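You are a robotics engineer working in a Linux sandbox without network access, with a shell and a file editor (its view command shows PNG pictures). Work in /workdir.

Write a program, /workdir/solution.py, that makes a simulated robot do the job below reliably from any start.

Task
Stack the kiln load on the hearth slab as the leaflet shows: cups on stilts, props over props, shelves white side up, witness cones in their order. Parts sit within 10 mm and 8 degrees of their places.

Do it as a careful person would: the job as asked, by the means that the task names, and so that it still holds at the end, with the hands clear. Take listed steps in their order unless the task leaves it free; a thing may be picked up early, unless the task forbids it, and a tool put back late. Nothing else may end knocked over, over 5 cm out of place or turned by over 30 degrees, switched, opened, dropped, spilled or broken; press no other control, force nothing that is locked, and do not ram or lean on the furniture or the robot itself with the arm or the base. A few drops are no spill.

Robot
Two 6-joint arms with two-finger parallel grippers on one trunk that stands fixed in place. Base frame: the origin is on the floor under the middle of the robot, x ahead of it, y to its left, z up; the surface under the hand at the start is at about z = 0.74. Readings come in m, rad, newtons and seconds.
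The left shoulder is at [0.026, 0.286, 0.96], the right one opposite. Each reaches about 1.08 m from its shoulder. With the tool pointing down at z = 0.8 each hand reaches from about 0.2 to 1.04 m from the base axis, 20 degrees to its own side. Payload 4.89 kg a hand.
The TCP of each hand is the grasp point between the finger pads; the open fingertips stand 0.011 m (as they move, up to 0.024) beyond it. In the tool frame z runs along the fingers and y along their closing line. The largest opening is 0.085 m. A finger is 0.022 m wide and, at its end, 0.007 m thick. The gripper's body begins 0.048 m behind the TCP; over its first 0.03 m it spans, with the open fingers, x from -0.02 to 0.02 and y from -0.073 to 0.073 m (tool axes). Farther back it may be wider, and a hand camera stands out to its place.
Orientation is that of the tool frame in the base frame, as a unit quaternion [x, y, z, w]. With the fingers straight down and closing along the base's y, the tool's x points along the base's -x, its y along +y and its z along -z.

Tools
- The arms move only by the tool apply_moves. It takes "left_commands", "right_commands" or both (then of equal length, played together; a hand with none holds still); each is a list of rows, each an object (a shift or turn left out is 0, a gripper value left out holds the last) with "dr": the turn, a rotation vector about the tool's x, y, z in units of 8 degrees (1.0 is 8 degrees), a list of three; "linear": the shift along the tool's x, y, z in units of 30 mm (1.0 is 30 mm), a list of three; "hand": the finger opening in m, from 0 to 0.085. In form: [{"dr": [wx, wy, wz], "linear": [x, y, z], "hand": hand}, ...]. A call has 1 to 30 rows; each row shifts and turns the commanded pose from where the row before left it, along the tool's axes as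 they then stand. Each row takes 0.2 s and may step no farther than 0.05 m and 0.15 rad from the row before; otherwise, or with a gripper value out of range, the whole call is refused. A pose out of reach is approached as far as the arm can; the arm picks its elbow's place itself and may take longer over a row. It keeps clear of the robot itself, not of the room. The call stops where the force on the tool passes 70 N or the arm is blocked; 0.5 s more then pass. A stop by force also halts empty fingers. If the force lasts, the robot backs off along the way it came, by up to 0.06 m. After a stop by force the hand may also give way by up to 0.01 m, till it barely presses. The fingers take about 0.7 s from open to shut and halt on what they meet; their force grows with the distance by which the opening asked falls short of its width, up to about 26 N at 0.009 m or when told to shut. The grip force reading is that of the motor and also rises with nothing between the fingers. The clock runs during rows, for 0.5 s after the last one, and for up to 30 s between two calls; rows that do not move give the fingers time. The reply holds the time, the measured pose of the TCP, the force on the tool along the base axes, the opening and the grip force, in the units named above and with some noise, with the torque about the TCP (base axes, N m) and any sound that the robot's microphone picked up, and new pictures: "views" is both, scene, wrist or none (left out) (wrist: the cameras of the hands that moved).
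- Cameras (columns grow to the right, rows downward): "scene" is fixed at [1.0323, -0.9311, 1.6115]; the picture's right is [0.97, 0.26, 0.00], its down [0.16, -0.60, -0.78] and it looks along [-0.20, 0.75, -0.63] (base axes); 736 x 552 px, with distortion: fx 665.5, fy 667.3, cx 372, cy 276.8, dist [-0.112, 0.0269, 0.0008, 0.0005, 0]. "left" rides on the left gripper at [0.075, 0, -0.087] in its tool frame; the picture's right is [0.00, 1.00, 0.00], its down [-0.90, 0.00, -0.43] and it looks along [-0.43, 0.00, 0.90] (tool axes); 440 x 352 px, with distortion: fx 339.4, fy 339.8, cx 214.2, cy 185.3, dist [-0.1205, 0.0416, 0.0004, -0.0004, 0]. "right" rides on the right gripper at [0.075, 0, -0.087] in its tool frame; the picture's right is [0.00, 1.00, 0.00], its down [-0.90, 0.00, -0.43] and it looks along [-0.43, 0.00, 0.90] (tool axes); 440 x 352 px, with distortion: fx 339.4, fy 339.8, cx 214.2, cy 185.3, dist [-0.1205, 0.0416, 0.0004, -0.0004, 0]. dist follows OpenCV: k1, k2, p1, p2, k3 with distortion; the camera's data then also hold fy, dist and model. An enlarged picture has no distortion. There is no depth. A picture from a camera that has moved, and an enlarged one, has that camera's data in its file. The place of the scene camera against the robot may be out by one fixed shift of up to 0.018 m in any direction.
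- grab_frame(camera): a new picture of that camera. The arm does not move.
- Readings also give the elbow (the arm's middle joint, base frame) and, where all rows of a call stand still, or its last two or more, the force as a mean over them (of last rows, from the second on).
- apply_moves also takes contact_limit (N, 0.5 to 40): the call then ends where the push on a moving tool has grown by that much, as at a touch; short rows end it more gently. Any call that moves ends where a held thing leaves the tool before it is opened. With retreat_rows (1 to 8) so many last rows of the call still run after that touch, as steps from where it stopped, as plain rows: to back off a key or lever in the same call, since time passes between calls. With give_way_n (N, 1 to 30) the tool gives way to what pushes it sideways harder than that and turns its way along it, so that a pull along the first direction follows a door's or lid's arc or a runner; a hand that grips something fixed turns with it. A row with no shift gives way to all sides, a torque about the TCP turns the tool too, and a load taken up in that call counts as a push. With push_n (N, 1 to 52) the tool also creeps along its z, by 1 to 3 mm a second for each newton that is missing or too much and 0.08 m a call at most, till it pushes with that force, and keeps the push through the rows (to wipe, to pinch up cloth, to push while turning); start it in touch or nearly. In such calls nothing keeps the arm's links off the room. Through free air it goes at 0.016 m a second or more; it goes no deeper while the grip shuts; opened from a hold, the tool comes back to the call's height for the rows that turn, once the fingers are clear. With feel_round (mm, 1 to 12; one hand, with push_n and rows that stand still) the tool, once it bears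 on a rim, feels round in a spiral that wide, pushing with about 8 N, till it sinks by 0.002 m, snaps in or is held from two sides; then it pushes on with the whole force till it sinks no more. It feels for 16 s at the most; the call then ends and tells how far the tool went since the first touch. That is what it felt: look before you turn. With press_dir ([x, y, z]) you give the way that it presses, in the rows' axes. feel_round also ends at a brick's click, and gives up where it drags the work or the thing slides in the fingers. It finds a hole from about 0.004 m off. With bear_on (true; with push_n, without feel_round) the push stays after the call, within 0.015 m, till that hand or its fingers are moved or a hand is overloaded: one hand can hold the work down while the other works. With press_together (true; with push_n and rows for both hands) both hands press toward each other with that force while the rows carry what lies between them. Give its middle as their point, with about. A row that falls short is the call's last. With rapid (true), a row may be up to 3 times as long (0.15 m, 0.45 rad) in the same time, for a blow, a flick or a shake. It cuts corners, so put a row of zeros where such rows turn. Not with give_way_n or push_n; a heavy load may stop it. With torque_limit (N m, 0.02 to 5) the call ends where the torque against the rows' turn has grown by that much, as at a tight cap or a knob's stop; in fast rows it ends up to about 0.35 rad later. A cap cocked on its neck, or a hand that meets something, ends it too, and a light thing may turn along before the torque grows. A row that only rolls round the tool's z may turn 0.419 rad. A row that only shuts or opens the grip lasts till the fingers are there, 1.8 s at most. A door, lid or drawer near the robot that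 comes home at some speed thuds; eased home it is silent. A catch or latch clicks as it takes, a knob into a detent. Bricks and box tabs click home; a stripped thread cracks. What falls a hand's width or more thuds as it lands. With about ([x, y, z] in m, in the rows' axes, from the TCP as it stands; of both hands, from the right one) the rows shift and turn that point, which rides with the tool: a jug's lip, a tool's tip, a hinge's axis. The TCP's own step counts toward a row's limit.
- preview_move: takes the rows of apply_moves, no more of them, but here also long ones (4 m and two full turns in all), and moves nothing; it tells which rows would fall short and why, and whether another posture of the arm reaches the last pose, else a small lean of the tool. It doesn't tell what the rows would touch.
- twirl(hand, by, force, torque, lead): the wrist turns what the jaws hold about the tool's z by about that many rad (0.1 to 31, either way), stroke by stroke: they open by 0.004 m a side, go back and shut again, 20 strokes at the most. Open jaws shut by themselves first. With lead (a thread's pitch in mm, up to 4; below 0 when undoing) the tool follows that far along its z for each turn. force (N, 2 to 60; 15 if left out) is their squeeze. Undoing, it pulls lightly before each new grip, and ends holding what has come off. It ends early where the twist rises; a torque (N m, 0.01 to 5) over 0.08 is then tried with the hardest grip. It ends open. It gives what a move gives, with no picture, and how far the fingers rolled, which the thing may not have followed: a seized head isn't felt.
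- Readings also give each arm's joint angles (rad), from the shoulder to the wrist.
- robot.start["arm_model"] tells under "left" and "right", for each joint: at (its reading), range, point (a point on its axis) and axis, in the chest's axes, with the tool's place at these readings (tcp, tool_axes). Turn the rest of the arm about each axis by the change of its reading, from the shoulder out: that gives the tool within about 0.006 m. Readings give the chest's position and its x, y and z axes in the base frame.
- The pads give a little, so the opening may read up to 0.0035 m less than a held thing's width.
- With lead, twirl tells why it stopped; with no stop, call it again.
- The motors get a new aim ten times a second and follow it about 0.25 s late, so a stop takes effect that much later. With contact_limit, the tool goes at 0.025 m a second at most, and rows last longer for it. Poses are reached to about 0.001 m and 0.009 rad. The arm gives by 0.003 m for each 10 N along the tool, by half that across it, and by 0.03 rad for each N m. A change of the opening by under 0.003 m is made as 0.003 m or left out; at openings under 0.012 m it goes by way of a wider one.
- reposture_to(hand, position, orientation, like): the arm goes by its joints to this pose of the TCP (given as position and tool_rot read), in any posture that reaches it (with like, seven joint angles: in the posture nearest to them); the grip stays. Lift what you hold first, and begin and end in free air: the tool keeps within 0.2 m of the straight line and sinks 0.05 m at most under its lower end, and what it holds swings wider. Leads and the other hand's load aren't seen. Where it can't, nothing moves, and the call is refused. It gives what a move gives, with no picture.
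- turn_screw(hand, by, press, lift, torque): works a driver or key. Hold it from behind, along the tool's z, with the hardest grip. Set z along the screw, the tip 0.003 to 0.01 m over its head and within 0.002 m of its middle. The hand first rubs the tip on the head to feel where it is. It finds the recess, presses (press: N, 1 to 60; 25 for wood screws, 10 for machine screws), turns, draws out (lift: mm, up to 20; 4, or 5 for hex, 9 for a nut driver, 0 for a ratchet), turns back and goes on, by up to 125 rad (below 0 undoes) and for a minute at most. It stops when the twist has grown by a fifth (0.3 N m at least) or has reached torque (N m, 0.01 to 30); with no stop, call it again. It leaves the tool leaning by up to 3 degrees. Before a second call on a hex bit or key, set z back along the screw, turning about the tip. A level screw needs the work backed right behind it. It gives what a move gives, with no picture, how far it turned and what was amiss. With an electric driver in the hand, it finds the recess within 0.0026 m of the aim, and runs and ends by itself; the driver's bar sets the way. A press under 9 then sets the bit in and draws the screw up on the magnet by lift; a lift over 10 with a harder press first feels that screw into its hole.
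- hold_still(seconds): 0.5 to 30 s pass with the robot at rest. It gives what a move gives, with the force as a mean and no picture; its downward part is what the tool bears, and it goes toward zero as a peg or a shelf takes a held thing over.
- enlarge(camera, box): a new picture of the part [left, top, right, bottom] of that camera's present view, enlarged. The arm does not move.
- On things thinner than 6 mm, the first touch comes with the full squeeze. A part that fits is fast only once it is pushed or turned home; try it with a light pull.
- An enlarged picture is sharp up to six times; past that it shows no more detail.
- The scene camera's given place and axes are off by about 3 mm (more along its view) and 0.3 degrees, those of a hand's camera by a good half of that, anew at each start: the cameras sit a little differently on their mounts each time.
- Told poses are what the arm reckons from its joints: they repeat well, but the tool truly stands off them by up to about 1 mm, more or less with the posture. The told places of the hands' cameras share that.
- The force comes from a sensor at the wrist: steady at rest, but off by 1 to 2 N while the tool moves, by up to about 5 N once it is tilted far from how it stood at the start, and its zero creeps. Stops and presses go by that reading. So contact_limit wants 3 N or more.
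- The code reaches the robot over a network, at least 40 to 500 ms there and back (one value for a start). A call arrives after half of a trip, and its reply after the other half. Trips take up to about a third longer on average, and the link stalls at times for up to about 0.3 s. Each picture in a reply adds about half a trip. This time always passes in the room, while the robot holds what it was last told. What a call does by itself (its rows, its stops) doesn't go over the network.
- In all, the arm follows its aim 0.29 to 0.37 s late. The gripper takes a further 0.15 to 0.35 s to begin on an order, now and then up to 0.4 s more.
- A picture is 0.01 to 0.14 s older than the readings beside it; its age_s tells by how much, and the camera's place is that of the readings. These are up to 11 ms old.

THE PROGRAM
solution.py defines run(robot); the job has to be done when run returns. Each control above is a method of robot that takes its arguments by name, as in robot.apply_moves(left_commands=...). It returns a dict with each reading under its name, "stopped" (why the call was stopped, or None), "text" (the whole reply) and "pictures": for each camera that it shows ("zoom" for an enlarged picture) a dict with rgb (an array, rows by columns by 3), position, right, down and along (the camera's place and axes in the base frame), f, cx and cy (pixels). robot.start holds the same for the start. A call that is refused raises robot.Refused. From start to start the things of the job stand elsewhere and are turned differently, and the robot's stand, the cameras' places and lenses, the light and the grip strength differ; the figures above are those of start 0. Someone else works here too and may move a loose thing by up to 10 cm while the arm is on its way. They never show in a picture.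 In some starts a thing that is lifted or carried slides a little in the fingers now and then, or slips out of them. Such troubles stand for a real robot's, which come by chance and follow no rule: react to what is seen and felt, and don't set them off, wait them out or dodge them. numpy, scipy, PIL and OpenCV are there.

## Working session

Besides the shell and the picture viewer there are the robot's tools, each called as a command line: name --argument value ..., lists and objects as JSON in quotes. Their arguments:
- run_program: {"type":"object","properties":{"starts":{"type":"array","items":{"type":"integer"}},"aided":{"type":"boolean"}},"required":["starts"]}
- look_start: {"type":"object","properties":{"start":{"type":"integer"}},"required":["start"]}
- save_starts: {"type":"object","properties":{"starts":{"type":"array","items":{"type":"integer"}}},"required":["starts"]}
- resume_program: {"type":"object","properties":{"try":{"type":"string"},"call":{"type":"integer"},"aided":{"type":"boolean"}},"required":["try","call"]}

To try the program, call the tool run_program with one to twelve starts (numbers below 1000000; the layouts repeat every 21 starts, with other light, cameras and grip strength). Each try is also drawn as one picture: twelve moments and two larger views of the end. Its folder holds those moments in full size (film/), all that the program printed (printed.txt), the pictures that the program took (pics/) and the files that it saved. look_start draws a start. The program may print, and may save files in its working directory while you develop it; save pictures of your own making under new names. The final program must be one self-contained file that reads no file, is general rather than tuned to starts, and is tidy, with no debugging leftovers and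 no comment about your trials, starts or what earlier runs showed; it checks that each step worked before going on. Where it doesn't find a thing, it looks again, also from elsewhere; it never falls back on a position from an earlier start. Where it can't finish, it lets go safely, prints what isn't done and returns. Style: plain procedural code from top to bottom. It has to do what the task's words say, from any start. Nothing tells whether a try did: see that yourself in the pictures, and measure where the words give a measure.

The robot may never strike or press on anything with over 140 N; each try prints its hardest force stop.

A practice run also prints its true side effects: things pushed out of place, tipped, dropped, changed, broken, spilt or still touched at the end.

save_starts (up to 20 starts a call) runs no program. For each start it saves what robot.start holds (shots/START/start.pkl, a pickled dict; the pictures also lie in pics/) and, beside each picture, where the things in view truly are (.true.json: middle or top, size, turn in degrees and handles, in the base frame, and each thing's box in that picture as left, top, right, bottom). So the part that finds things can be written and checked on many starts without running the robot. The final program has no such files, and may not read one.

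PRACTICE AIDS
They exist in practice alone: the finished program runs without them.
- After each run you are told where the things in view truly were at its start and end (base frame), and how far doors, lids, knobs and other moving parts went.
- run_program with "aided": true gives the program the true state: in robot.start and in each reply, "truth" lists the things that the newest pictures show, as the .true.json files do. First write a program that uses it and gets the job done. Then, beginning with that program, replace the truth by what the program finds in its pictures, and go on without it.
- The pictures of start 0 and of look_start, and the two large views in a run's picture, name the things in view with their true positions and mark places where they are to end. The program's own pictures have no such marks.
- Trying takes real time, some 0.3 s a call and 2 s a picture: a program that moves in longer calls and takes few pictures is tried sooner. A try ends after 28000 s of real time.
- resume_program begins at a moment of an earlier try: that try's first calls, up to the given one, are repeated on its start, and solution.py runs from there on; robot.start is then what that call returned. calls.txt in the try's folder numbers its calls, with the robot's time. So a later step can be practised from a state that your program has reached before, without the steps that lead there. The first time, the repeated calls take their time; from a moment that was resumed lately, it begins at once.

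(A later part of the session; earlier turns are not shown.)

```bash
cd /workdir; cat src/g_do.py
```

```text
# ---------------------------------------------------------------- measuring from close by

IN_HAND = np.array([0.001, 0.0007, 0.001, 0.003, 0.06, 0.003])
LOOSE_IN_HAND = np.array([0.002, 0.001, 0.002, 0.08, 0.1, 0.08])
SHELF_IN_HAND = np.array([0.01, 0.002, 0.01, 0.05, 0.15, 0.05])
ON_SHELF = np.array([0.003, 0.003, 0.0005, 0.0, 0.0, 0.05])
ON_RIM = np.array([0.004, 0.004, 0.0, 0.05, 0.05, 0.05])


def look_closely(hand, name, sure=0.4):
    """Measures where a thing in front of the hand's camera stands. Tells whether it is there."""
    p, R, quality, _ = measured(name, [picture_of(hand)])
    if kind(name) in ('cone', 'stilt', 'holder') and quality > 0.3:
        zoom = enlarged(hand, carried(p, R, form_of(name)['rough']))
        p, R, quality, _ = settled(name, p, R, [zoom], screens(name), 0.001, upright(R), KNOWN)
    print('  look %.2f' % quality, (p - state['places'][name][0]) * 1000, np.degrees(turn_vector(R @ state['places'][name][1].T)))  #D
    if quality > sure:
        note_place(name, p, R)
    return quality > sure


def fit_in_fingers(name, p, R, picture):
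    """The fit of a held thing that should have this pose, but may have slid down or out along the fingers."""
    tool, picture = picture['tool'][1], dict(picture, free=picture['inside'])

    def tried(at, axes, slack):
        at, axes, quality, _ = fit(form_of(name), KINDS[name][1], at, axes, [picture], slack, (), 0.0015, tool)
        return quality - 0.3 * np.linalg.norm(turn_vector(axes @ R.T)), at, axes

    fast = tried(p, R, IN_HAND)
    if fast[0] > 0.75:
        return fast
    ways = [-UP] + [tool @ about(1, swerve) @ UP for swerve in (0, -0.3, 0.3, -0.7, 0.7)]
    fits = [tried(p + slide * way, R, IN_HAND) for slide, way in product(np.arange(0.003, 0.04, 0.003), ways)]
    fits.sort(key=lambda option: -option[0])
    fits += [tried(*tried(at, axes, LOOSE_IN_HAND)[1:], LOOSE_IN_HAND) for _, at, axes in fits[:5]]
    slid = max(fits, key=lambda option: option[0])
    across = np.linalg.norm(np.cross(slid[1] - p, unit(p - picture['eye'])))
    return slid if slid[0] > 1.2 * fast[0] + 0.08 and across > 0.001 + 0.25 * np.linalg.norm(slid[1] - p) else fast


def fit_held_shelf(p, R, tool, pictures):
    """The fit of a held shelf that should have this pose, but may have slid or swung between the fingers, or have
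    its white side down. It may sag too, which is left out: the props will lift it again."""
    sag = turn_matrix(0.1 * unit(np.cross(UP, p - tool[0])))
    guesses = [(p, R), (tool[0] + sag @ (p - tool[0]), sag @ R)]
    at, axes, quality, _ = fit_shelf(slid_about(guesses, 0.042), pictures, SHELF_IN_HAND, (), tool[1])
    level = joined(p, R, (at - p) @ R * [1, 1, 0], about(2, heading(axes[:, 0] @ R)))
    return quality, *white_side_out(*level, pictures, ())


def look_at_held(hand):
    """Measures whether the thing has slid or turned in the fingers."""
    name, *grip = state['held'][hand]
    tool = pose(hand)
    p, R = joined(*tool, *grip)
    if name in SHELVES:
        quality, at, axes = fit_held_shelf(p, R, tool, view(other(hand), p, 0.36, 55, -10, ()))
    else:
        quality, at, axes = fit_in_fingers(name, p, R, picture_of(hand))
    slid = np.linalg.norm(at - p) > 0.003 or np.linalg.norm(turn_vector(axes @ R.T)) > 0.06
    print('  held %.2f' % quality, slid, (at - p) @ tool[1] * 1000, np.degrees(turn_vector(axes @ R.T)) @ tool[1], 'open %.1f' % (1000 * opening(hand)))  #D
    if quality > 0.4 and (slid or name in SHELVES):
        state['held'][hand] = (name, *joined(*inverted(*tool), at, axes))


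# ---------------------------------------------------------------- taking

def set_grip(hand, width):
    return send(hand, [{'hand': float(np.clip(width, 0, WIDEST))}] + [{}] * 4)


def grips(hand, name, R):
    """Whether the fingers stand as they do round a thing that has these axes in the tool's frame."""
    return 0.0015 - GRIPS[kind(name)][3] < opening(hand) - grip_width(name, R.T) < 0.003


def approach(plan):
    """Goes to where the hand sees the thing from close by, and gives the plan for where it truly stands."""
    name, hand = plan['name'], plan['hand']
    park(other(hand))
    for _ in range(3):
        travel(hand, backed_off(hand, plan['stance'], plan['back'], 0.07, plan['width']), plan['width'], views='wrist')
        if not look_closely(hand, name):
            forget(name)
            raise RuntimeError('the %s is not where it was' % name)
        earlier = plan
        plan = cramped_plan(name, plan) if 'trial' in plan else best_plan(name, plan['goal'], state['places'], hand)
        if plan['blockers'] or plan['cost'] == np.inf:
            raise RuntimeError('the way to the %s is not free' % name)
        if all(np.abs(a - b).max() < limit for a, b, limit in zip(plan['stance'], earlier['stance'], (0.012, 0.15))):
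            break
    else:
        travel(hand, backed_off(hand, plan['stance'], plan['back'], 0.07, plan['width']), plan['width'])
    return plan


def take(plan):
    name, hand, (p, R, _) = plan['name'], plan['hand'], plan['stance']
    shift_to(hand, p + 0.05 * plan['back'], R, views='wrist')
    at, _, quality, _ = measured(name, [picture_of(hand)])
    print('  again %.2f' % quality, 1000 * (at - state['places'][name][0]))  #D
    if quality < 0.25 or np.linalg.norm(at - state['places'][name][0]) > (0.01 if name in SHELVES else 0.005):
        forget(name)
        raise RuntimeError('the %s has moved' % name)
    if lies_flat(name, state['places'][name]):
        shift_to(hand, p + 0.004 * UP, R, 0.005, contact_limit=8)
        send(hand, downward(hand, 7), contact_limit=3)
        print('  touch', 1000 * (pose(hand)[0] - p), reading(hand, 'force'))  #D
    else:
        shift_to(hand, p, R, 0.005, contact_limit=8)
    missed_by = (p - pose(hand)[0]) @ R * [1, 0, 1]
    set_grip(hand, grip_width(name, plan['grasp'][1]) - GRIPS[kind(name)][3])
    at, axes = inverted(*plan['grasp'])
    print('  grip %.1f %.1f' % (1000 * opening(hand), reading(hand, 'grip_force')), (pose(hand)[0] - p) @ R * 1000)  #D
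    if not grips(hand, name, axes):
        set_grip(hand, plan['width'])
        raise RuntimeError('the fingers missed the ' + name)
    state['held'][hand] = (name, at + missed_by, axes)
    places = state['places']
    state['riders'] = {part: joined(*inverted(*places[name]), *places.pop(part)) for part in seated_in(name, places)}
    forget(name)
    if 'trial' in plan:
        shift_to(hand, p + 0.006 * UP, R, 0.003)
        shift_to(hand, p + 0.006 * UP + 0.055 * plan['back'], R, 0.005)
        back_off(hand, plan['back'], 0.04)
    else:
        back_off(hand, UP, 0.02)


# ---------------------------------------------------------------- setting down

HOVER = 0.032
# A cone's way into its socket: its lean toward one corner (degrees), that corner's shift outward, and its depth.
WAY_IN = np.array([[16, -0.0035, -0.003], [16, -0.0035, 0.0013], [16, -0.0025, 0.002], [16, 0.0011, 0.0022],
                   [6, 0.0011, 0.0025], [0, 0.0007, 0.003], [0, 0.0007, 0.007]])
# How far that tends to push the holder, in its own frame.
CONES_PUSH = np.array([0.002, 0.0, 0.0])


def stance_for(hand, goal):
    """The best pose of the tool that puts the held thing at the goal, or None where there is no room for any.
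    A shelf can be put nowhere else, so it may go a few millimetres aside."""
    name, *grip = state['held'][hand]
    folds = form_of(name)['folds'] or 36
    grasp = joined(0, about(2, 2 * np.pi * np.arange(folds) / folds), *inverted(*grip))
    near = surroundings(hand, name, state['places'])
    for aside in [0.0, *ring(0.002, 0, 8), *ring(0.004, 0, 8)] if name in SHELVES else [0.0]:
        p, R, flipped, cost, blocked = stances(hand, name, (goal[0] + aside, goal[1]), grasp, *near, 0.001,
                                               is_socket(name, goal))
        cost = np.where(blocked.any(-1), np.inf, cost + 0.4 * np.linalg.norm(R - pose(hand)[1], axis=(1, 2)))
        if cost.min() < np.inf:
            return p[cost.argmin()], R[cost.argmin()], flipped
    return None


def resting_place(hand):
    """A free place on the table for the held thing."""
    name = state['held'][hand][0]
    for lying, spot in product((False, True), islice(free_spots(pose(hand)[0]), 12)):
        for place in rests(name, spot, lying):
            if stance_for(hand, place):
                return place
    raise RuntimeError('there is no room to put the %s down' % name)


def downward(hand, millimetres):
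    return [{'linear': list(pose(hand)[1].T @ -UP / 30)}] * millimetres


def touch_down(hand, p, R):
    """Lowers the tool through that pose till the held thing touches. Gives how far above the pose that was."""
    shift_to(hand, p + max(HOVER, pose(hand)[0][2] - p[2]) * UP, R)
    if not straight(hand, p + 0.004 * UP, R, 0.004, contact_limit=6)['stopped']:
        send(hand, downward(hand, 10), contact_limit=3)
    still_holding(hand)
    return pose(hand)[0][2] - p[2]


def has_lost(hand):
    name, _, R = state['held'][hand]
    return not grips(hand, name, R)


def still_holding(hand):
    if has_lost(hand):
        raise RuntimeError('the %s has left the fingers' % state['held'][hand][0])


def sight_on_rim(hand):
    """Measures the holder and the held cone, which rests on it, in one picture. Gives the tool's pose that has
    the cone's foot in the mouth of its socket."""
    name, *grip = state['held'][hand]
    tool, top = pose(hand), form_of('holder')['height']
    p, R = joined(*tool, *grip)
    holder = state['places']['holder']
    zoom = enlarged(hand, np.r_[carried(p, R, form_of(name)['rough']), carried(*holder, oblong(0.043, 0.0135, top))])
    fits = [fit(form_of('holder'), 'terracotta', holder[0] + offset, holder[1], [zoom], ON_SHELF,
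                screens('holder'), 0.002) for offset in [0.0, *ring(0.001, 0, 4)]]
    *holder, sure, _ = max(fits, key=lambda option: option[2])
    p[2] = holder[0][2] + top
    p, R, quality, _ = fit(form_of(name), KINDS[name][1], p, R, [dict(zoom, free=zoom['inside'])], ON_RIM, (), 0.002)
    socket = joined(*holder, np.r_[np.subtract(LOAD[name], LOAD['holder'])[:2], top], np.eye(3))
    turns = socket[1] @ about(2, np.radians([0, 120, 240]))
    turn = turns[np.einsum('nij,ij->n', turns, R).argmax()] @ R.T
    print('   rim %.2f %.2f' % (sure, quality), 'holder', (holder[0] - state['places']['holder'][0]) * 1000, 'cone', (p - joined(*tool, *grip)[0]) * 1000, 'to go', (socket[0] - p) * 1000, np.degrees(turn_vector(turn)))  #D
    if min(sure, quality) < 0.3:
        raise RuntimeError('the %s does not show over its socket' % name)
    note_place('holder', np.r_[holder[0][:2], state['places']['holder'][0][2]], holder[1])
    state['held'][hand] = (name, *joined(*inverted(*tool), p, R))
    return socket[0] + turn @ (tool[0] - p), turn @ tool[1]


def lead_in(hand, p, R):
    """From the tool's pose at the socket's mouth: leans the cone, dips one corner in, draws that into the socket's
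    corner, rights the cone and lowers it till the fingers are just over the holder. Tells whether it went freely."""
    foot, axes = joined(p, R, *state['held'][hand][1:])
    fingers = carried(p, R, np.concatenate(finger_ends(opening(hand))))
    deepest = np.clip(fingers[:, 2].min() - foot[2] - 0.0025, 0.003, 0.007)
    ways = []
    for corner in carried(foot, axes, ring(CONE_FOOT, 0, 3)):
        out = unit(corner - foot)
        turns = turn_matrix(np.radians(WAY_IN[:, :1]) * np.cross(UP, out))
        points = corner + WAY_IN[:, 1:2] * out - np.minimum(WAY_IN[:, 2:], deepest) * UP + turns @ (p - corner)
        q, ok = inverse(hand, points[3], turns[3] @ R)
        gap = ok * arm_gap(hand, q, gripper_balls(opening(hand)), obstacles(hand))
        ways.append((gap, list(zip(points, turns @ R))))
    way = max(ways, key=lambda option: option[0])[1]
    print('   ways', np.array([w[0] for w in ways]) * 1000, 'deepest %.1f' % (1000 * deepest))  #D
    lifted = (pose(hand)[0] + 0.004 * UP, pose(hand)[1])
    checked(send(hand, rows_between(*pose(hand), *lifted, 0.002) + rows_between(*lifted, *way[0], 0.002, 0.05)))
    print('   start', (pose(hand)[0] - way[0][0]) * 1000)  #D
    rows = [row for a, b in zip([pose(hand)] + way[1:], way[1:]) for row in rows_between(*a, *b, 0.0015, 0.035)]
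    stopped = send(hand, rows, contact_limit=4)['stopped']
    print('   end', len(rows), (pose(hand)[0] - way[-1][0]) * 1000, reading(hand, 'force'))  #D
    return not stopped or pose(hand)[0][2] < way[-1][0][2] + 0.001


def insert(hand, p, R):
    """Sets a cone on the rim beside its socket, measures it there, and leads it in."""
    p = p + SOCKET_DEPTH * UP
    for _ in range(3):
        shift_to(hand, p + HOVER * UP, R, views='wrist')
        on_holder = joined(*inverted(*state['places']['holder']), p, R)
        if not look_closely(hand, 'holder'):
            forget('holder')
            raise RuntimeError('the holder is not where it was')
        p, R = joined(*state['places']['holder'], *on_holder)
        high = touch_down(hand, p + 0.0035 * unit(R[:, 0] * [1, 1, 0]), R)
        print('   level %.1f' % (1000 * high))  #D
        if not -0.0045 < high < 0.008:
            raise RuntimeError('the cone did not meet the holder')
        p, R = sight_on_rim(hand)
        if lead_in(hand, p, R):
            return still_holding(hand)
        shift_to(hand, pose(hand)[0] + 0.015 * UP, step=0.004)
    raise RuntimeError('the cone does not go into its socket')


def let_go(hand, goal):
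    """Opens the fingers round a thing that rests at about that pose, and draws them back."""
    name, *grip = state['held'].pop(hand)
    p, R = joined(*pose(hand), *grip)
    place = state['places'][name] = (np.r_[p[:2], goal[0][2]], about(2, heading(R[:, 0])) if upright(goal[1]) else R)
    state['places'].update({part: joined(*place, *seat) for part, seat in state['riders'].items()})
    set_grip(hand, grip_width(name, grip[1].T) + SPARE)
    back_off(hand, -pose(hand)[1][:, 2], 0.06, views='wrist')


def nipped(name):
    """Whether a held thing is a cone that lay flat. It would spring out of the fingers if it were pressed down."""
    return lies_flat(name, state['lost'][name])


def set_down(hand, goal):
    name = state['held'][hand][0]
    if name == 'holder' and not state['riders']:
        goal = joined(*goal, -CONES_PUSH, np.eye(3))
    for looks in range(4):
        stance = stance_for(hand, goal)
        if stance is None:
            raise RuntimeError('the hand has no room to set the %s down' % name)
        if looks and np.abs(stance[1] - pose(hand)[1]).max() < 0.2:
            break
        travel(hand, backed_off(hand, stance, UP, HOVER), views=None if name in SHELVES else 'wrist')
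        look_at_held(hand)
    if is_socket(name, goal):
        insert(hand, *stance[:2])
    elif nipped(name):
        shift_to(hand, stance[0] + 0.005 * UP, stance[1])
        send(hand, downward(hand, 4), contact_limit=3)
    else:
        high = touch_down(hand, *stance[:2])
        print('  down %.1f' % (high * 1000), (pose(hand)[0] - stance[0])[:2] * 1000, reading(hand, 'force'))  #D
        if goal[0][2] > TABLE + 0.02 and not -0.005 < high < 0.008:
            raise RuntimeError('the %s did not come to rest where it should' % name)
    let_go(hand, goal)
    if is_socket(name, goal):
        look_closely(hand, 'holder')
    if not look_closely(other(hand) if name in SHELVES else hand, name):
        forget(name)
        raise RuntimeError('the %s does not stand where it was set down' % name)
    print('  off', (state['places'][name][0] - goal[0]) @ goal[1] * 1000, np.degrees(heading((goal[1].T @ state['places'][name][1])[:, 0])).round(1))  #D


# ---------------------------------------------------------------- the job

def get_clear():
    """After a trouble: notes what has left the fingers, and takes both hands off whatever may be near them."""
    for hand in HANDS:
        if hand in state['held'] and has_lost(hand):
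            name, *grip = state['held'].pop(hand)
            state['lost'].update(dict.fromkeys([name, *state['riders']], joined(*pose(hand), *grip)))
        for zones, way in (([], UP if hand in state['held'] else -pose(hand)[1][:, 2]), (unsafe_zones(), UP)):
            state['unknown'] = zones
            if arm_gap(hand, joints(hand), hand_balls(hand), obstacles(hand)) < 0.015:
                back_off(hand, way, 0.02)


def advance(name, setbacks):
    """One move toward the step that sets this part in its place."""
    if state['held']:
        state['unknown'] = []
        (hand, (part, *_)), = state['held'].items()
        goal = goal_of(name, state['places'])
        direct = part == name and (setbacks < 3 or name in SHELVES) and not nipped(name) and stance_for(hand, goal)
        set_down(hand, goal if direct else resting_place(hand))
    elif unseen():
        take_stock()
        if unseen():
            raise RuntimeError('the %s was not found' % unseen()[0])
        return
    else:
        plan = next_plan(name)
        print(plan['name'], plan['hand'], '%.1f' % plan['cost'], 'tilt %.0f' % np.degrees(np.arccos(-plan['stance'][1][2, 2] * 0.99999)), 'aside' if not plan['goal'] or plan['goal'][0][2] < 0.75 else '', plan.get('gaps', ''))  #D
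        try:
            plan = approach(plan)
            take(plan)
        except RuntimeError:
            state['shunned'][plan['hand']].append(plan['stance'][:2])
            raise
        set_down(plan['hand'], plan['goal'] or resting_place(plan['hand']))
    if in_place(name, state['places']) and (not to_do() or to_do()[0] in SHELVES):
        take_stock()


def attempt(action, *arguments):
    """Runs an action, and tells whether it went through."""
    try:
        action(*arguments)
        return True
    except Exception as trouble:
        print('Trouble:', trouble)
        if not isinstance(trouble, RuntimeError): print('CRASH', traceback.format_exc())  #D
        return False


def put_aside(hand):
    set_down(hand, resting_place(hand))


def put_back(hand):
    """Takes the held thing back over the place that it came from."""
    name, *grip = state['held'][hand]
    p, R = joined(*state['lost'][name], *inverted(*grip))
    travel(hand, backed_off(hand, (p, R, False), UP, 0.03))


def lower_and_open(hand):
    straight(hand, pose(hand)[0] * [1, 1, 0] + TABLE * UP, step=0.004, contact_limit=4)
    del state['held'][hand]
    set_grip(hand, opening(hand) + SPARE)
    back_off(hand, -pose(hand)[1][:, 2], 0.06)


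def finish():
    """Lets go of whatever is still held, and takes the hands away."""
    for hand in HANDS:
        for action in (put_aside, put_back, lower_and_open):
            if hand in state['held']:
                attempt(action, hand)
        attempt(park, hand)
    print('Not done: ' + ', '.join(to_do()) if to_do() else 'The load is stacked.')


def stack():
    setbacks, moves = dict.fromkeys(LOAD, 0), 0
    while to_do() and moves < 70 and max(setbacks.values()) < 8:
        name, moves = to_do()[0], moves + 1
        if not attempt(advance, name, setbacks[name]):
            setbacks[name] += 1
            attempt(get_clear)


def run(robot):
    state.update({'robot': robot, 'places': {}, 'held': {}, 'clutter': [], 'unknown': [], 'grey': {}, 'lens': {},
                  'shunned': {hand: [] for hand in HANDS},
                  'mount': {hand: np.zeros(6) for hand in HANDS}, 'table end': 0.2, 'lost': {}, 'riders': {}})
    noted(robot.start)
    attempt(leave_shelving)
    if any(attempt(get_to_know) for _ in range(3)):
        stack()
    finish()
```

```bash
cd /workdir; cat src/c_world.py src/f_look.py
```

```text
# ---------------------------------------------------------------- the room and the things in it

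BENCH = about(2, -np.pi / 4)
LEAFLET_LEAN = about(0, np.radians(62))
ON_EDGE = about(1, np.pi / 2)
# The shape and the colour of each thing.
KINDS = {
    'leaflet': ('leaflet', 'print'), 'slab': ('slab', 'cream'), 'rack': ('rack', 'tan'),
    'first shelf': ('shelf', None), 'second shelf': ('shelf', None),
    'first stilt': ('stilt', 'white'), 'second stilt': ('stilt', 'white'),
    'blue cup': ('cup', 'blue'), 'green cup': ('cup', 'green'),
    'holder': ('holder', 'terracotta'), 'dish': ('dish', 'terracotta'),
    'first tall prop': ('tall prop', 'tan'), 'second tall prop': ('tall prop', 'tan'),
    'third tall prop': ('tall prop', 'tan'),
    'first short prop': ('short prop', 'black'), 'second short prop': ('short prop', 'black'),
    'third short prop': ('short prop', 'black'),
    'yellow cone': ('cone', 'yellow'), 'pink cone': ('cone', 'pink'), 'purple cone': ('cone', 'purple'),
}


def kind(name):
    return KINDS[name][0]


def form_of(name):
    return SHAPES[kind(name)]


def on_table(points):
    """Which points lie over the part of the table that this job takes up."""
    local = points[..., :2] @ BENCH[:2, :2]
    return (np.abs(local - [0.6, 0.53]) < [0.48, 0.41]).all(-1)


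def room():
    """The table, the wall, the shelving beside the left arm, and the robot's own trunk."""
    return [solid(BENCH @ [0.9, 0.53, TABLE - 0.1], BENCH, [0.78, 0.41, 0.1], margin=0.02),
            solid(BENCH @ [0.5, 1.06, 1.2], BENCH, [1.5, 0.1, 1.2]),
            solid(BENCH @ [state['table end'] - 0.6517, 0.801, 1.0], BENCH, [0.5, 0.2, 1.0], margin=0.012),
            solid([-0.09, 0, 1.1], np.eye(3), [0.035, 0.035, 0.45], True),
            solid([-0.05, 0, 1.65], np.eye(3), [0.12, 0.13, 0.15]),
            solid([0.0, 0, 0.7], np.eye(3), [0.17, 0.53, 0.1])]


def body_of(name, p, R):
    form = form_of(name)
    half = np.abs(form['corners']).max(0) * [1, 1, 0.5]
    if form['folds'] in (0, 3):
        half[:2] = form['radius']
    if kind(name) == 'stilt':
        half[2] += 0.002
    return dict(solid(p + R[:, 2] * half[2], R, half, form['folds'] in (0, 3), 0.02), name=name)


def thing_bodies(but=(), places=None):
    places = state['places'] if places is None else places
    return [body_of(name, *place) for name, place in places.items() if name not in but]


def screens(name):
    """The bodies that may hide a part of this thing."""
    held = [body_of(part, *joined(*pose(hand), *grip)) for hand, (part, *grip) in state['held'].items()]
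    return thing_bodies([name]) + held


def obstacles(hand):
    return room() + other_arm(hand) + state['clutter'] + state['unknown'] + thing_bodies()


# ---------------------------------------------------------------- getting about

# The arm's joints on either side of the wrist's stretched-out posture, with the fingers level and inward.
CROSSING = {'right': np.array([0.0, 0.45, 1.5, 1.95 - np.pi / 2, 0.3, np.pi / 2]),
            'left': np.array([0.35, 0.45, 1.5, 1.95 - np.pi / 2, 0.3, np.pi / 2])}


def checked(reply):
    if reply['stopped']:
        raise RuntimeError('a move was stopped: %s' % reply['stopped'])
    return reply


def arrived(reply, hand, p, R):
    """Makes sure that a move ended at its aim. An aim that the arm fell short of is shunned from then on."""
    checked(reply)
    for waited in (False, True):
        if np.linalg.norm(pose(hand)[0] - p) < 0.005 and np.abs(pose(hand)[1] - R).max() < 0.06:
            return
        if not waited:
            checked(send(hand, [{}] * 4))
    state['shunned'][hand].append((p, R))
    raise RuntimeError('the %s arm fell short' % hand)


def hand_balls(hand, width=0.0):
    """Balls that cover a hand, opened at least this wide, and what it holds, with room for that to slide down."""
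    balls = [gripper_balls(max(width, opening(hand)))]
    if hand in state['held']:
        name, p, R = state['held'][hand]
        slide = form_of(name)['height'] - GRIPS[kind(name)][1] - 0.012
        balls += [held_balls(name, p - down * R[:, 2], R) for down in {0.0, max(slide, 0.0)}]
    return np.concatenate(balls)


def cross(hand):
    """Passes the stretched-out posture of the wrist, which rows cannot."""
    q = CROSSING[hand] * [1, 1, 1, 1, np.sign(joints(hand)[4]), np.sign(joints(hand)[5])]
    travel(hand, q)
    q[4] = -q[4]
    p, R = forward(hand, q)[:2]
    checked(noted(state['robot'].reposture_to(hand=hand, position=list(p), like=list(np.insert(q, 2, 0)),
                                              orientation=list(Rotation.from_matrix(R).as_quat()))))


def travel(hand, q, width=None, **options):
    """Takes an arm to these joint angles by a free way, and sets its opening to the width."""
    if q[4] * joints(hand)[4] < 0:
        cross(hand)
    way = find_way(hand, joints(hand), q, hand_balls(hand, width or 0.0), obstacles(hand))
    if way is None:
        raise RuntimeError('the %s arm has no free way' % hand)
    reply = follow(hand, way, 0.7 if hand in state['held'] else 1.0, width, **options)
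    arrived(reply, hand, *forward(hand, q)[:2])


def shift_to(hand, p, R=None, step=0.01, **options):
    R = pose(hand)[1] if R is None else R
    arrived(straight(hand, p, R, step, **options), hand, p, R)


def backed_off(hand, stance, direction, least, width=0.0):
    """Joint angles at least that far from a stance, and as far as it takes to be well clear of everything."""
    p, R, flipped = stance
    q, ok = inverse(hand, p + np.arange(least, 0.115, 0.01)[:, None] * direction, R, flipped)
    q = q[:max(1, np.argmin(np.r_[ok, False]))]
    return q[np.argmax(np.minimum(arm_gap(hand, q, hand_balls(hand, width), obstacles(hand)), 0.018))]


def back_off(hand, direction, least, **options):
    q = backed_off(hand, (*pose(hand), joints(hand)[4] < 0), direction, least)
    shift_to(hand, forward(hand, q)[0], **options)


def leave_shelving():
    """Swings the left arm inward from its shoulder, so that its wrist can pass the shelving's corner."""
    travel('left', np.r_[TUCKED[0], joints('left')[1:]])


def park(hand):
    if np.abs(joints(hand) - TUCKED).max() > 0.05:
        travel(hand, TUCKED)


# ---------------------------------------------------------------- looking

# What the first pictures look at (bench frame), from how far, how steeply, and toward which heading.
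SURVEY = [((0.85, 0.42, 0.74), 0.48, 65, 30), ((0.89, 0.66, 0.83), 0.42, 50, 45), ((0.8, 0.66, 0.83), 0.42, 60, 15),
          ((0.55, 0.78, 0.87), 0.58, 42, 45), ((0.56, 0.66, 0.74), 0.42, 70, 45), ((0.29, 0.69, 0.74), 0.45, 65, 60),
          ((0.3, 0.45, 0.74), 0.48, 70, 45), ((0.55, 0.4, 0.74), 0.48, 70, 45)]
# Where small and large things may stand while their places are not known.
LOW_ZONE = solid(BENCH @ [0.6, 0.53, 0.76], BENCH, [0.48, 0.41, 0.06])
HIGH_ZONES = [solid(BENCH @ [0.62, 0.82, 0.88], BENCH, [0.3, 0.12, 0.16]),
              solid(BENCH @ [0.85, 0.62, 0.82], BENCH, [0.15, 0.2, 0.1])]


def picture_of(hand):
    """The view of a hand's camera, from the last reply if that has one."""
    if hand not in state['reply'].get('pictures', {}):
        state['reply'] = dict(state['reply'], pictures=state['robot'].grab_frame(camera=hand)['pictures'])
    return prepared(state['reply']['pictures'][hand], hand)


def enlarged(hand, points):
    """A new, enlarged picture of the part of a hand's view that shows these points."""
    lens = state['lens'][hand]
    pixels = project(lens, carried(*lens['tool'], carried(*inverted(*pose(hand)), points))) - BORDER
    half = FRAME / 2 * np.clip(((1.1 * np.ptp(pixels, axis=0) + 24) / FRAME).max(), 0.17, 0.99)
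    middle = np.clip((pixels.min(0) + pixels.max(0)) / 2, half, FRAME - half)
    reply = state['robot'].enlarge(camera=hand, box=[int(v) for v in np.r_[middle - half, middle + half]])
    return prepared(reply['pictures']['zoom'], hand)


def viewpoints(hand, target, away, slope, bearing, but=()):
    """Joint angles from which the hand's camera sees the target, about that steeply and toward that heading."""
    yaw, tilt = (a.ravel() for a in np.meshgrid(np.radians(np.arange(0, 360, 15)), np.radians(np.arange(-50, 41, 5))))
    R = pointing(yaw, tilt)
    sight = R @ about(1, 0.08 - CAMERA_LEAN) @ UP
    q, ok = inverse(hand, target - away * sight - R @ CAMERA_PLACE, R)
    ok &= (q[:, 2] > 0.35) & ~hidden(target, target - away * sight, thing_bodies(but))
    wanted = about(2, np.radians(bearing)) @ about(1, np.radians(90 + slope)) @ UP
    cost = 3 * np.linalg.norm(sight - wanted, axis=1) + 0.5 * np.abs(wrap(yaw - np.radians(bearing)))
    bodies = obstacles(hand)
    for k in np.argsort(cost):
        if ok[k] and arm_gap(hand, q[k], gripper_balls(WIDEST), bodies) > 0.03:
            yield q[k]


def view(hand, target, away, slope, bearing, but=KINDS):
    """Takes the hand's camera to where it sees the target. Gives a list of that one picture, or an empty one."""
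    if joints(hand)[4] < 0:
        cross(hand)
    for farther in (0.0, 0.06, 0.12):
        for q in islice(viewpoints(hand, target, away + farther, slope, bearing, but), 6):
            if find_way(hand, joints(hand), q, gripper_balls(WIDEST), obstacles(hand)):
                travel(hand, q, WIDEST, views='wrist')
                return [picture_of(hand)]
    return []


def survey(round_):
    """Pictures from all over the table, from other places in each round."""
    side, pictures = (0, 1, -1)[round_ % 3], []
    park('left')
    for target, away, slope, bearing in SURVEY:
        target = BENCH @ np.add(target, [0.05 * side, 0.04 * side, 0])
        pictures += view('right', target, away, slope, bearing + 25 * side)
    return pictures


def unseen():
    return [name for name in KINDS if name not in state['places'] and name not in held_names()]


def held_names():
    return [name for name, *_ in state['held'].values()]


def get_to_know():
    """Finds the things on the table and how the cameras sit. Till then the arms keep high above it."""
    state['unknown'], pictures = [LOW_ZONE] + HIGH_ZONES, []
    for round_ in range(3):
        pictures += survey(round_)
        find_fixtures(pictures)
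        if all(name in state['places'] for name in ('slab', 'leaflet', 'rack')):
            break
    else:
        raise RuntimeError('the slab, the leaflet or the rack was not found')
    state['unknown'] = [LOW_ZONE]
    for hand in HANDS[::-1]:
        park(other(hand))
        middle = state['places']['slab'][0] + 0.03 * UP
        close = [picture for bearing in (20, 110, 200, -70) for picture in view(hand, middle, 0.3, 65, bearing)]
        state['places']['slab'] = calibrate(hand, close)
    for picture in pictures:
        remount(picture)
    refit_fixtures(pictures)
    pictures += close
    for round_ in (1, 2, 3):
        find_parts(pictures)
        if not unseen() or round_ == 3:
            break
        pictures += survey(round_)
    map_table(pictures)
    state['unknown'] = []


def unsafe_zones():
    """Where a part may stand or lie while its place is not known."""
    slab = state['places'].get('slab') or state['lost']['slab']
    return [LOW_ZONE, solid(slab[0] + 0.1 * UP, slab[1], [0.11, 0.11, 0.11])] if unseen() else []


def take_stock():
    """Checks the things round the last lost part, or else round the load. Then looks for all that are missing,
    from other sides and at last all over the table."""
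    pictures = []
    for round_ in range(4):
        state['unknown'] = unsafe_zones()
        park('left')
        traces = [state['lost'][name][0] for name in unseen() if name in state['lost']]
        spot = traces[-1] if traces else state['places']['slab'][0]
        on_load = 'slab' in state['places'] and np.linalg.norm((spot - state['places']['slab'][0])[:2]) < 0.12
        target = np.r_[spot[:2], TABLE + (0.07 if on_load else 0.01)]
        if round_ < 2:
            new = [picture for bearing in ((45, -25, 115), (170, 80, 10, -80))[round_]
                   for picture in view('right', target, 0.38 - 0.06 * round_, 58 + 8 * round_, bearing)]
        else:
            new = survey(round_ + 1)
        if not new:
            continue
        pictures = pictures[:7] + new
        check_places(new)
        find_fixtures(pictures)
        if 'slab' in state['places']:
            for picture in new:
                tone_down_slab(picture)
            for name in set(SHELVES) & set(unseen()):
                find_shelf(name, pictures)
        find_parts(pictures, True, 0.57 - 0.04 * round_)
        print('   looked', round_, unseen())  #D
        if not unseen():
            break
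    state['unknown'] = unsafe_zones()
```

```bash
cd /workdir; cat src/d_find.py
```

```text
# ---------------------------------------------------------------- finding the things

RESTING = np.array([0.01, 0.01, 0.0, 0.0, 0.0, 0.3])
ANYHOW = np.array([0.01, 0.01, 0.01, 0.3, 0.3, 0.3])
SHELF_AT_REST = np.array([0.004, 0.004, 0.002, 0.02, 0.02, 0.04])
IN_RACK = np.array([0.005, 0.02, 0.001, 0.002, 0.02, 0.03])
# How much its colour has to stand out, and how much a partly hidden thing is doubted.
NEW, FALLEN, KNOWN = (0.7, 0.3), (0.5, 0.1), (0.25, 0.001)
SHELVES = ('first shelf', 'second shelf')
HOLLOWS = {'holder': ('cone',), 'rack': ('shelf',), 'cup': ('cone',), 'dish': ('cone', 'short prop')}


def upright(R):
    return R[2, 2] > 0.99


def fits_into(name, host):
    return kind(name) in HOLLOWS.get(kind(host), ())


def turned_over(name, p, R, axis=0, angle=np.pi):
    """A thing's pose, turned about one of its own axes through its middle."""
    half, turned = form_of(name)['height'] / 2, R @ about(axis, angle)
    return p + half * (R - turned)[:, 2], turned


def turned_by_pins(p, R, pictures):
    """A stilt's axes, turned so that its pins lie on the dark spots, and how much darker than its face these are."""
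    turns = R @ about(2, np.radians(np.arange(-60, 60, 2)))
    near = np.concatenate([PINS + offset for offset in ring(0.0008, 0, 4)])
    light = [sampled(picture['tones'], project(picture, carried(p, turns, near)))[..., 0] for picture in pictures]
    light = np.average(light, 0, [picture['f'] for picture in pictures]).mean(1)
    return turns[light.argmin()], np.median(light) - light.min()


def settled(name, p, R, pictures, bodies, play, every_turn=False, wariness=NEW):
    """The fit of a resting thing near that pose: its place, its axes, how sure it is and how much of it shows."""
    form, colour = form_of(name), KINDS[name][1]
    turns = {'slab': (0, 90, 180, 270), 'holder': (0, 180), 'cone': (0, 20, 40, 60, -40, -20)}.get(kind(name), (0,))
    slack = RESTING * [1, 1, 1, 1, 1, form['folds'] > 0 and kind(name) != 'stilt' or not upright(R)]
    fits = [fit(form, colour, p, R @ about(2, np.radians(turn)), pictures, slack, bodies, play)
            for turn in (turns if every_turn else turns[:1])]
    p, R, quality, visible = max(fits, key=lambda found: found[2])
    if kind(name) == 'stilt':
        R = turned_by_pins(p, R, pictures)[0]
    if colour:
        contrast, doubt = wariness
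        apart = [body for body in bodies if not fits_into(body['name'], name)]
        quality *= np.clip(support(form, colour, p[None], R[None], pictures, apart, doubt=doubt)[0] / contrast, 0, 1)
    return p, R, quality, visible


def sightings(name, pictures, bodies, play=0.004, **how):
    """Places where a thing like this one shows, the surest first."""
    found = []
    for p, R in search(form_of(name), KINDS[name][1], pictures, bodies, **how):
        p, R, quality, _ = settled(name, p, R, pictures, bodies, play, every_turn=True)
        found.append((quality, p, R))
    return sorted(found, key=lambda sighting: -sighting[0])


def white_side_out(p, R, pictures, bodies):
    """A shelf's pose, turned over if need be so that its z leaves the white face."""
    patch = np.array([[x, y, 0] for x in (-0.06, -0.03, 0, 0.03, 0.06) for y in (-0.06, -0.03, 0, 0.03, 0.06)])
    over = turned_over(SHELVES[0], p, R)
    vote = 0.0
    for picture in pictures:
        for sign, (origin, axes) in ((1, (p, R)), (-1, over)):
            points = carried(origin, axes, patch)
            pixels = project(picture, points)
            facing = np.maximum(unit(points - picture['eye']) @ axes[:, 2] - 0.08, 0)
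            shown = sampled(picture['free'], pixels) * ~hidden(picture['eye'], points, bodies)
            vote += sign * np.sum(facing * shown * np.sign(sampled(shades(picture, 'white')[1], pixels) - 0.33))
    return (p, R) if vote >= 0 else over


def fit_shelves(places, pictures, play):
    """Fits the shelves that stand in the rack, and puts the rack under them. Gives the worse fit's quality."""
    R, qualities = places['rack'][1], []
    for name in SHELVES:
        *places[name], quality, _ = fit(SHAPES['shelf'], None, *places[name], pictures, IN_RACK,
                                        thing_bodies([name], places), play, R)
        qualities.append(quality)
    middle = np.mean([body_of(name, *places[name])['centre'] for name in SHELVES], axis=0)
    places['rack'] = (np.r_[middle[:2], TABLE], R)
    return min(qualities)


def find_shelves(pictures):
    places = state['places']
    for p, R in search(SHAPES['rack'], 'tan', pictures, thing_bodies(), most=3):
        if R[:, 0] @ (places['slab'][0] - p) > 0:
            R = R @ about(2, np.pi)
        trial = dict(places, rack=(p, R))
        trial.update({name: (p + R @ (slot - [0.0045, 0, 0]), R @ ON_EDGE) for name, slot in zip(SHELVES, RACK_SLOTS)})
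        fit_shelves(trial, pictures, 0.014)
        if fit_shelves(trial, pictures, 0.005) > 0.5:
            places['rack'] = trial['rack']
            for name in SHELVES:
                places[name] = white_side_out(*trial[name], pictures, thing_bodies([name], trial))
            return


def find_fixtures(pictures):
    """Looks in the pictures for the slab, the leaflet and the rack with the shelves, as far as they are not known."""
    places = state['places']
    large = {'slab': {'most': 2, 'play': 0.006},
             'leaflet': {'most': 2, 'play': 0.015, 'lean': LEAFLET_LEAN, 'turns': (-1.4, -0.2)}}
    for _ in range(3):
        for name in [name for name in large if name not in places]:
            for score, p, R in sightings(name, pictures, thing_bodies(), **large[name])[:1]:
                if score > 0.4:
                    places[name] = settled(name, p, R, pictures, thing_bodies(), 0.005)[:2]
        if 'rack' not in places and 'slab' in places:
            find_shelves(pictures)


def refit_fixtures(pictures):
    places = state['places']
    places['leaflet'] = settled('leaflet', *places['leaflet'], pictures, thing_bodies(['leaflet']), 0.005)[:2]
    for name in 2 * SHELVES:
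        places[name] = fit_shelf(slid_along(*places[name]), pictures, IN_RACK, screens(name), places['rack'][1])[:2]
    fit_shelves(places, pictures, 0.005)


def levels_near(z):
    """The heights at which things stand on the table or in the load, the nearest first."""
    return sorted({TABLE} | {TABLE + place[2] for place in LOAD.values()}, key=lambda level: abs(level - z))


def at_rest(name, p, R):
    """A measured pose, made level and put on the table or the load where it nearly is so."""
    form = form_of(name)
    if 'prop' in name and R[2, 2] < 0:
        p, R = turned_over(name, p, R)
    if abs(R[2, 2]) > 0.99:
        level = about(2, heading(R[:, 0])) @ about(0, np.pi * (R[2, 2] < 0))
        p, R = p + form['height'] / 2 * (R - level)[:, 2], level
    lowest = carried(p, R, form['corners'])[:, 2].min()
    rise = levels_near(lowest)[0] - lowest
    return p + (abs(rise) < 0.004 or lowest < TABLE) * rise * UP, R


def tone_down_slab(picture):
    """Takes the slab out of a picture's map of the tall props' colour, which is only a little richer than its own."""
    outline, saturation = np.zeros_like(picture['free']), shades(picture, 'tan')[1]
    paint(outline, picture, carried(*state['places']['slab'], SHAPES['slab']['corners']), 1)
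    if np.sum(outline * picture['free']) > 200:
        richer = np.clip((saturation - np.median(saturation[outline * picture['free'] > 0]) - 0.04) / 0.06, 0, 1)
        colour_map(picture, 'tan')[outline > 0] *= richer[outline > 0]


def fallen_sightings(name, pictures, bodies, most):
    """Places where a thing like this one shows, on any level and lying anyhow. Upright ones count for more."""
    form, colour = form_of(name), KINDS[name][1]
    turns = {'cone': [(axis, angle) for axis in (0, 2) for angle in (0, 0.35, 0.7, 1.05, -0.35, -0.7, np.pi)],
             'holder': [(0, k * np.pi / 2) for k in range(4)]}
    turns = turns.get(kind(name), [(0, k * np.pi / 2) for k in range(4)] + [(1, np.pi / 2), (1, -np.pi / 2)])
    found = []
    for guess in search_anyhow(form, colour, pictures, bodies, most):
        fits = [fit(form, colour, *turned_over(name, *guess, *turn), pictures, ANYHOW, bodies, 0.004) for turn in turns]
        p, R = at_rest(name, *max(fits, key=lambda option: option[2])[:2])
        foot = body_of(name, p, R)['centre'] - form['height'] / 2 * UP
        standing = [(np.r_[foot[:2], level], about(2, heading(R[:, 0]))) for level in levels_near(foot[2])[:2]]
        for p, R in [(p, R)] + standing:
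            p, R, quality, _ = settled(name, p, R, pictures, bodies, 0.003, upright(R), FALLEN)
            found.append((quality - 0.08 - 0.05 * (not upright(R)), p, R))
    return found


def has_room(name, p, R):
    """Whether a thing could be at that pose without being inside another. Some things have hollows for others."""
    middle = body_of(name, p, R)['centre']
    points = np.r_[middle + 0.6 * (carried(p, R, form_of(name)['rough']) - middle), [middle]]
    return all(distance(body, points).min() > 0 for body in thing_bodies([name])
               if not fits_into(name, body['name']) and not fits_into(body['name'], name))


def find_parts(pictures, fallen=False, sure=0.5):
    """Looks in the pictures for each small part whose place is not known: upright on the table, or fallen anyhow."""
    lost, found = [name for name in unseen() if name in LOAD and name not in SHELVES], []
    for look, name in {KINDS[name]: name for name in lost}.items():
        most = 3 + 2 * list(KINDS.values()).count(look)
        found += [(score, p, R, look) for score, p, R in sightings(name, pictures, thing_bodies(), most=most)]
        if fallen:
            found += [(score, p, R, look) for score, p, R in fallen_sightings(name, pictures, thing_bodies(), most)]
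    for name in set(lost) & set(state['lost']):
        p, R = at_rest(name, *state['lost'][name])
        p, R, score, visible = settled(name, p, R, pictures, thing_bodies(), 0.003, wariness=KNOWN)
        found += [(score - 0.1, p, R, KINDS[name])] * int(visible > 0.5)
    for score, p, R, look in sorted(found, key=lambda sighting: -sighting[0]):
        name = next((name for name in lost if KINDS[name] == look and name in unseen()), None)
        if name and score > sure and has_room(name, p, R):
            state['places'][name] = (p, R)
            if state['lost']: print('   found', name, '%.2f' % score, 1000 * body_of(name, p, R)['centre'], 'tilt %.0f' % np.degrees(np.arccos(0.99999 * R[2, 2])))  #D


def find_shelf(name, pictures):
    """Looks for a shelf in the rack, on the load, and under the place where it was last."""
    p, R = state['lost'][name]
    guesses = [(p - drop * UP, R) for drop in np.arange(0, 0.1, 0.02)] + [goal_of(name, state['places'])]
    guesses += [joined(*state['places']['rack'], slot - [0.0045, 0, 0], ON_EDGE) for slot in RACK_SLOTS]
    fits = []
    for p, R in guesses:
        for play in (0.012, 0.004):
            p, R, quality, visible = fit(form_of(name), None, p, R, pictures, ANYHOW, thing_bodies(['rack']), play)
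        fits.append((quality * (visible > 0.3) * has_room(name, p, R), p, R))
    quality, p, R = max(fits, key=lambda option: option[0])
    print('   shelf %.2f' % quality, 1000 * p)  #D
    if quality > 0.5:
        state['places'][name] = white_side_out(p, R, pictures, thing_bodies())


def fit_shelf(starts, pictures, slack, bodies, frame):
    """The fit of a shelf near the first of these poses. Two edges make a fair fit even where the shelf is off along
    them, so unless that fit is good, it is tried from all of the poses."""
    def tried(p, R):
        return fit(SHAPES['shelf'], None, p, R, pictures, slack, bodies, 0.005, frame)

    def found(option):
        return option[2] * option[3]

    there = tried(*starts[0])
    if there[2] > 0.8 or there[3] < 0.6:
        return there
    fits = sorted((tried(*start) for start in starts), key=found)
    beside = max((tried(*tried(*option[:2])[:2]) for option in fits[-8:]), key=found)
    return beside if beside[2] > 0.6 and found(beside) > found(there) + 0.04 else there


def slid_about(guesses, reach):
    """These poses of a level shelf, and each of them shifted by up to the reach and turned."""
    shifts = [np.zeros(3), *(at for k in range(1, int(reach / 0.008) + 1) for at in ring(0.008 * k, 0, 6 * k))]
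    swings = about(2, [0.0, -0.12, 0.12])
    return [(p + R @ shift, R @ swing) for shift, (p, R), swing in product(shifts, guesses, swings)]


def slid_along(p, R):
    """This pose of a shelf that stands on its edge, and others along that edge."""
    return [(p + 0.008 * k * np.cross(UP, R[:, 2]), R) for k in sorted(range(-6, 7), key=abs)]


def measured(name, pictures, play=0.004):
    """The fit of a thing near its known place: its place, its axes, how sure it is and how much of it shows."""
    (p, R), bodies = state['places'][name], screens(name)
    if name in SHELVES and upright(R):
        return fit_shelf(slid_about([(p, R)], 0.025), pictures, SHELF_AT_REST, bodies, np.eye(3))
    if name in SHELVES:
        return fit(form_of(name), None, p, R, pictures, SHELF_AT_REST, bodies, play)
    there = settled(name, p, R, pictures, bodies, play, wariness=KNOWN)
    if there[2] > 0.65:
        return there
    beside = max((settled(name, p + offset, R, pictures, bodies, play, wariness=KNOWN) for offset in ring(0.007, 0, 6)),
                 key=lambda option: option[2])
    return beside if beside[2] > max(0.6, there[2] + 0.1) else there


def forget(name):
    state['lost'][name] = state['places'].pop(name)


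def note_place(name, p, R):
    """Notes where a thing stands, and that what is seated in it has gone along."""
    places = state['places']
    for part in seated_in(name, places):
        places[part] = joined(p, R, *joined(*inverted(*places[name]), *places[part]))
    places[name] = (p, R)


def check_places(pictures):
    """Forgets each thing that should show well in the pictures and does not, and notes those that have shifted.
    A shelf in the rack is judged anew, since the shelf before it tints its white side."""
    for name in [name for name in ['slab', *LOAD] if name in state['places']]:
        p, R, quality, visible = measured(name, pictures)
        if visible > 0.4 and (quality < 0.55 or np.linalg.norm(p - state['places'][name][0]) > 0.003): print('   check', name, '%.2f %.2f' % (quality, visible), 1000 * (p - state['places'][name][0]))  #D
        if visible > 0.7 and quality < 0.35:
            forget(name)
        elif visible > 0.7 and quality > 0.6 and np.linalg.norm(p - state['places'][name][0]) > 0.005:
            note_place(name, p, R)
        elif name in SHELVES and not upright(R):
            note_place(name, *white_side_out(*state['places'][name], pictures, screens(name)))


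def map_table(pictures):
    """Finds the table's left end, and puts low boxes round whatever else lies on it."""
    step = 0.003
    grid = np.stack(np.meshgrid(np.arange(0.06, 1.07, step), np.arange(0.13, 0.9, step), [TABLE]), -1)[:, :, 0]
    points, bodies = grid @ BENCH.T, thing_bodies()
    views, bare = np.zeros(grid.shape[:2]), np.zeros(grid.shape[:2])
    for picture in pictures:
        pixels = project(picture, points)
        shown = (sampled(picture['free'], pixels) > 0) & ~hidden(picture['eye'], points + 0.004 * UP, bodies)
        views += shown
        bare += shown * sampled(colour_map(picture, 'grey'), pixels)
    share = bare.sum(0) / (views.sum(0) + 1e-9)
    k = np.argmax(share > 0.5)
    state['table end'] = grid[0, k, 0] - step * (share[k] - 0.5) / (share[k] - share[k - 1])
    taken = (views > 0) & (bare < 0.25 * views) & (grid[..., 0] > state['table end'] + 0.006)
    for body in bodies:
        taken &= distance(body, points) > 0.008
    taken = cv2.morphologyEx(taken.astype(np.uint8), cv2.MORPH_OPEN, np.ones((3, 3), np.uint8))
    state['clutter'] = []
    for outline in cv2.findContours(taken, cv2.RETR_EXTERNAL, cv2.CHAIN_APPROX_SIMPLE)[0]:
        middle, size, angle = cv2.minAreaRect(outline)
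        if size[0] * size[1] * step ** 2 > 0.00015:
            centre = BENCH @ np.r_[grid[0, 0, :2] + step * np.array(middle), TABLE + 0.009]
            half = np.r_[step * (np.array(size) + 1) / 2, 0.009]
            state['clutter'].append(solid(centre, BENCH @ about(2, np.radians(angle)), half, margin=0.02))


def calibrate(hand, pictures):
    """Finds how a hand's camera sits on its mount, from pictures of the slab that it took from all sides."""
    p, R = state['places']['slab']
    stiffness = 1 / np.array([0.01, 0.01, 0.05] + [0.002] * 3 + [0.003] * 3) ** 2
    for blur in 0.006 * NARROWING:
        H, g = np.diag(stiffness), -stiffness * np.r_[0, 0, 0, state['mount'][hand]]
        p[2] = TABLE
        for picture in pictures:
            points, push, found, weight = edge_errors(SHAPES['slab'], 'cream', p, R, picture,
                                                      thing_bodies(['slab']), blur)[:4]
            tool = picture['tool'][1]
            J = np.c_[push[:, :2], np.cross(points - p, push)[:, 2],
                      -push @ tool, -np.cross(points - picture['eye'], push) @ tool]
            H, g = H + J.T @ (J * weight[:, None]), g + J.T @ (found * weight)
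        step = np.linalg.solve(H, g)
        p, R = p + np.r_[step[:2], 0], about(2, step[2]) @ R
        state['mount'][hand] += step[3:]
        for picture in pictures:
            remount(picture)
    return p, R
```

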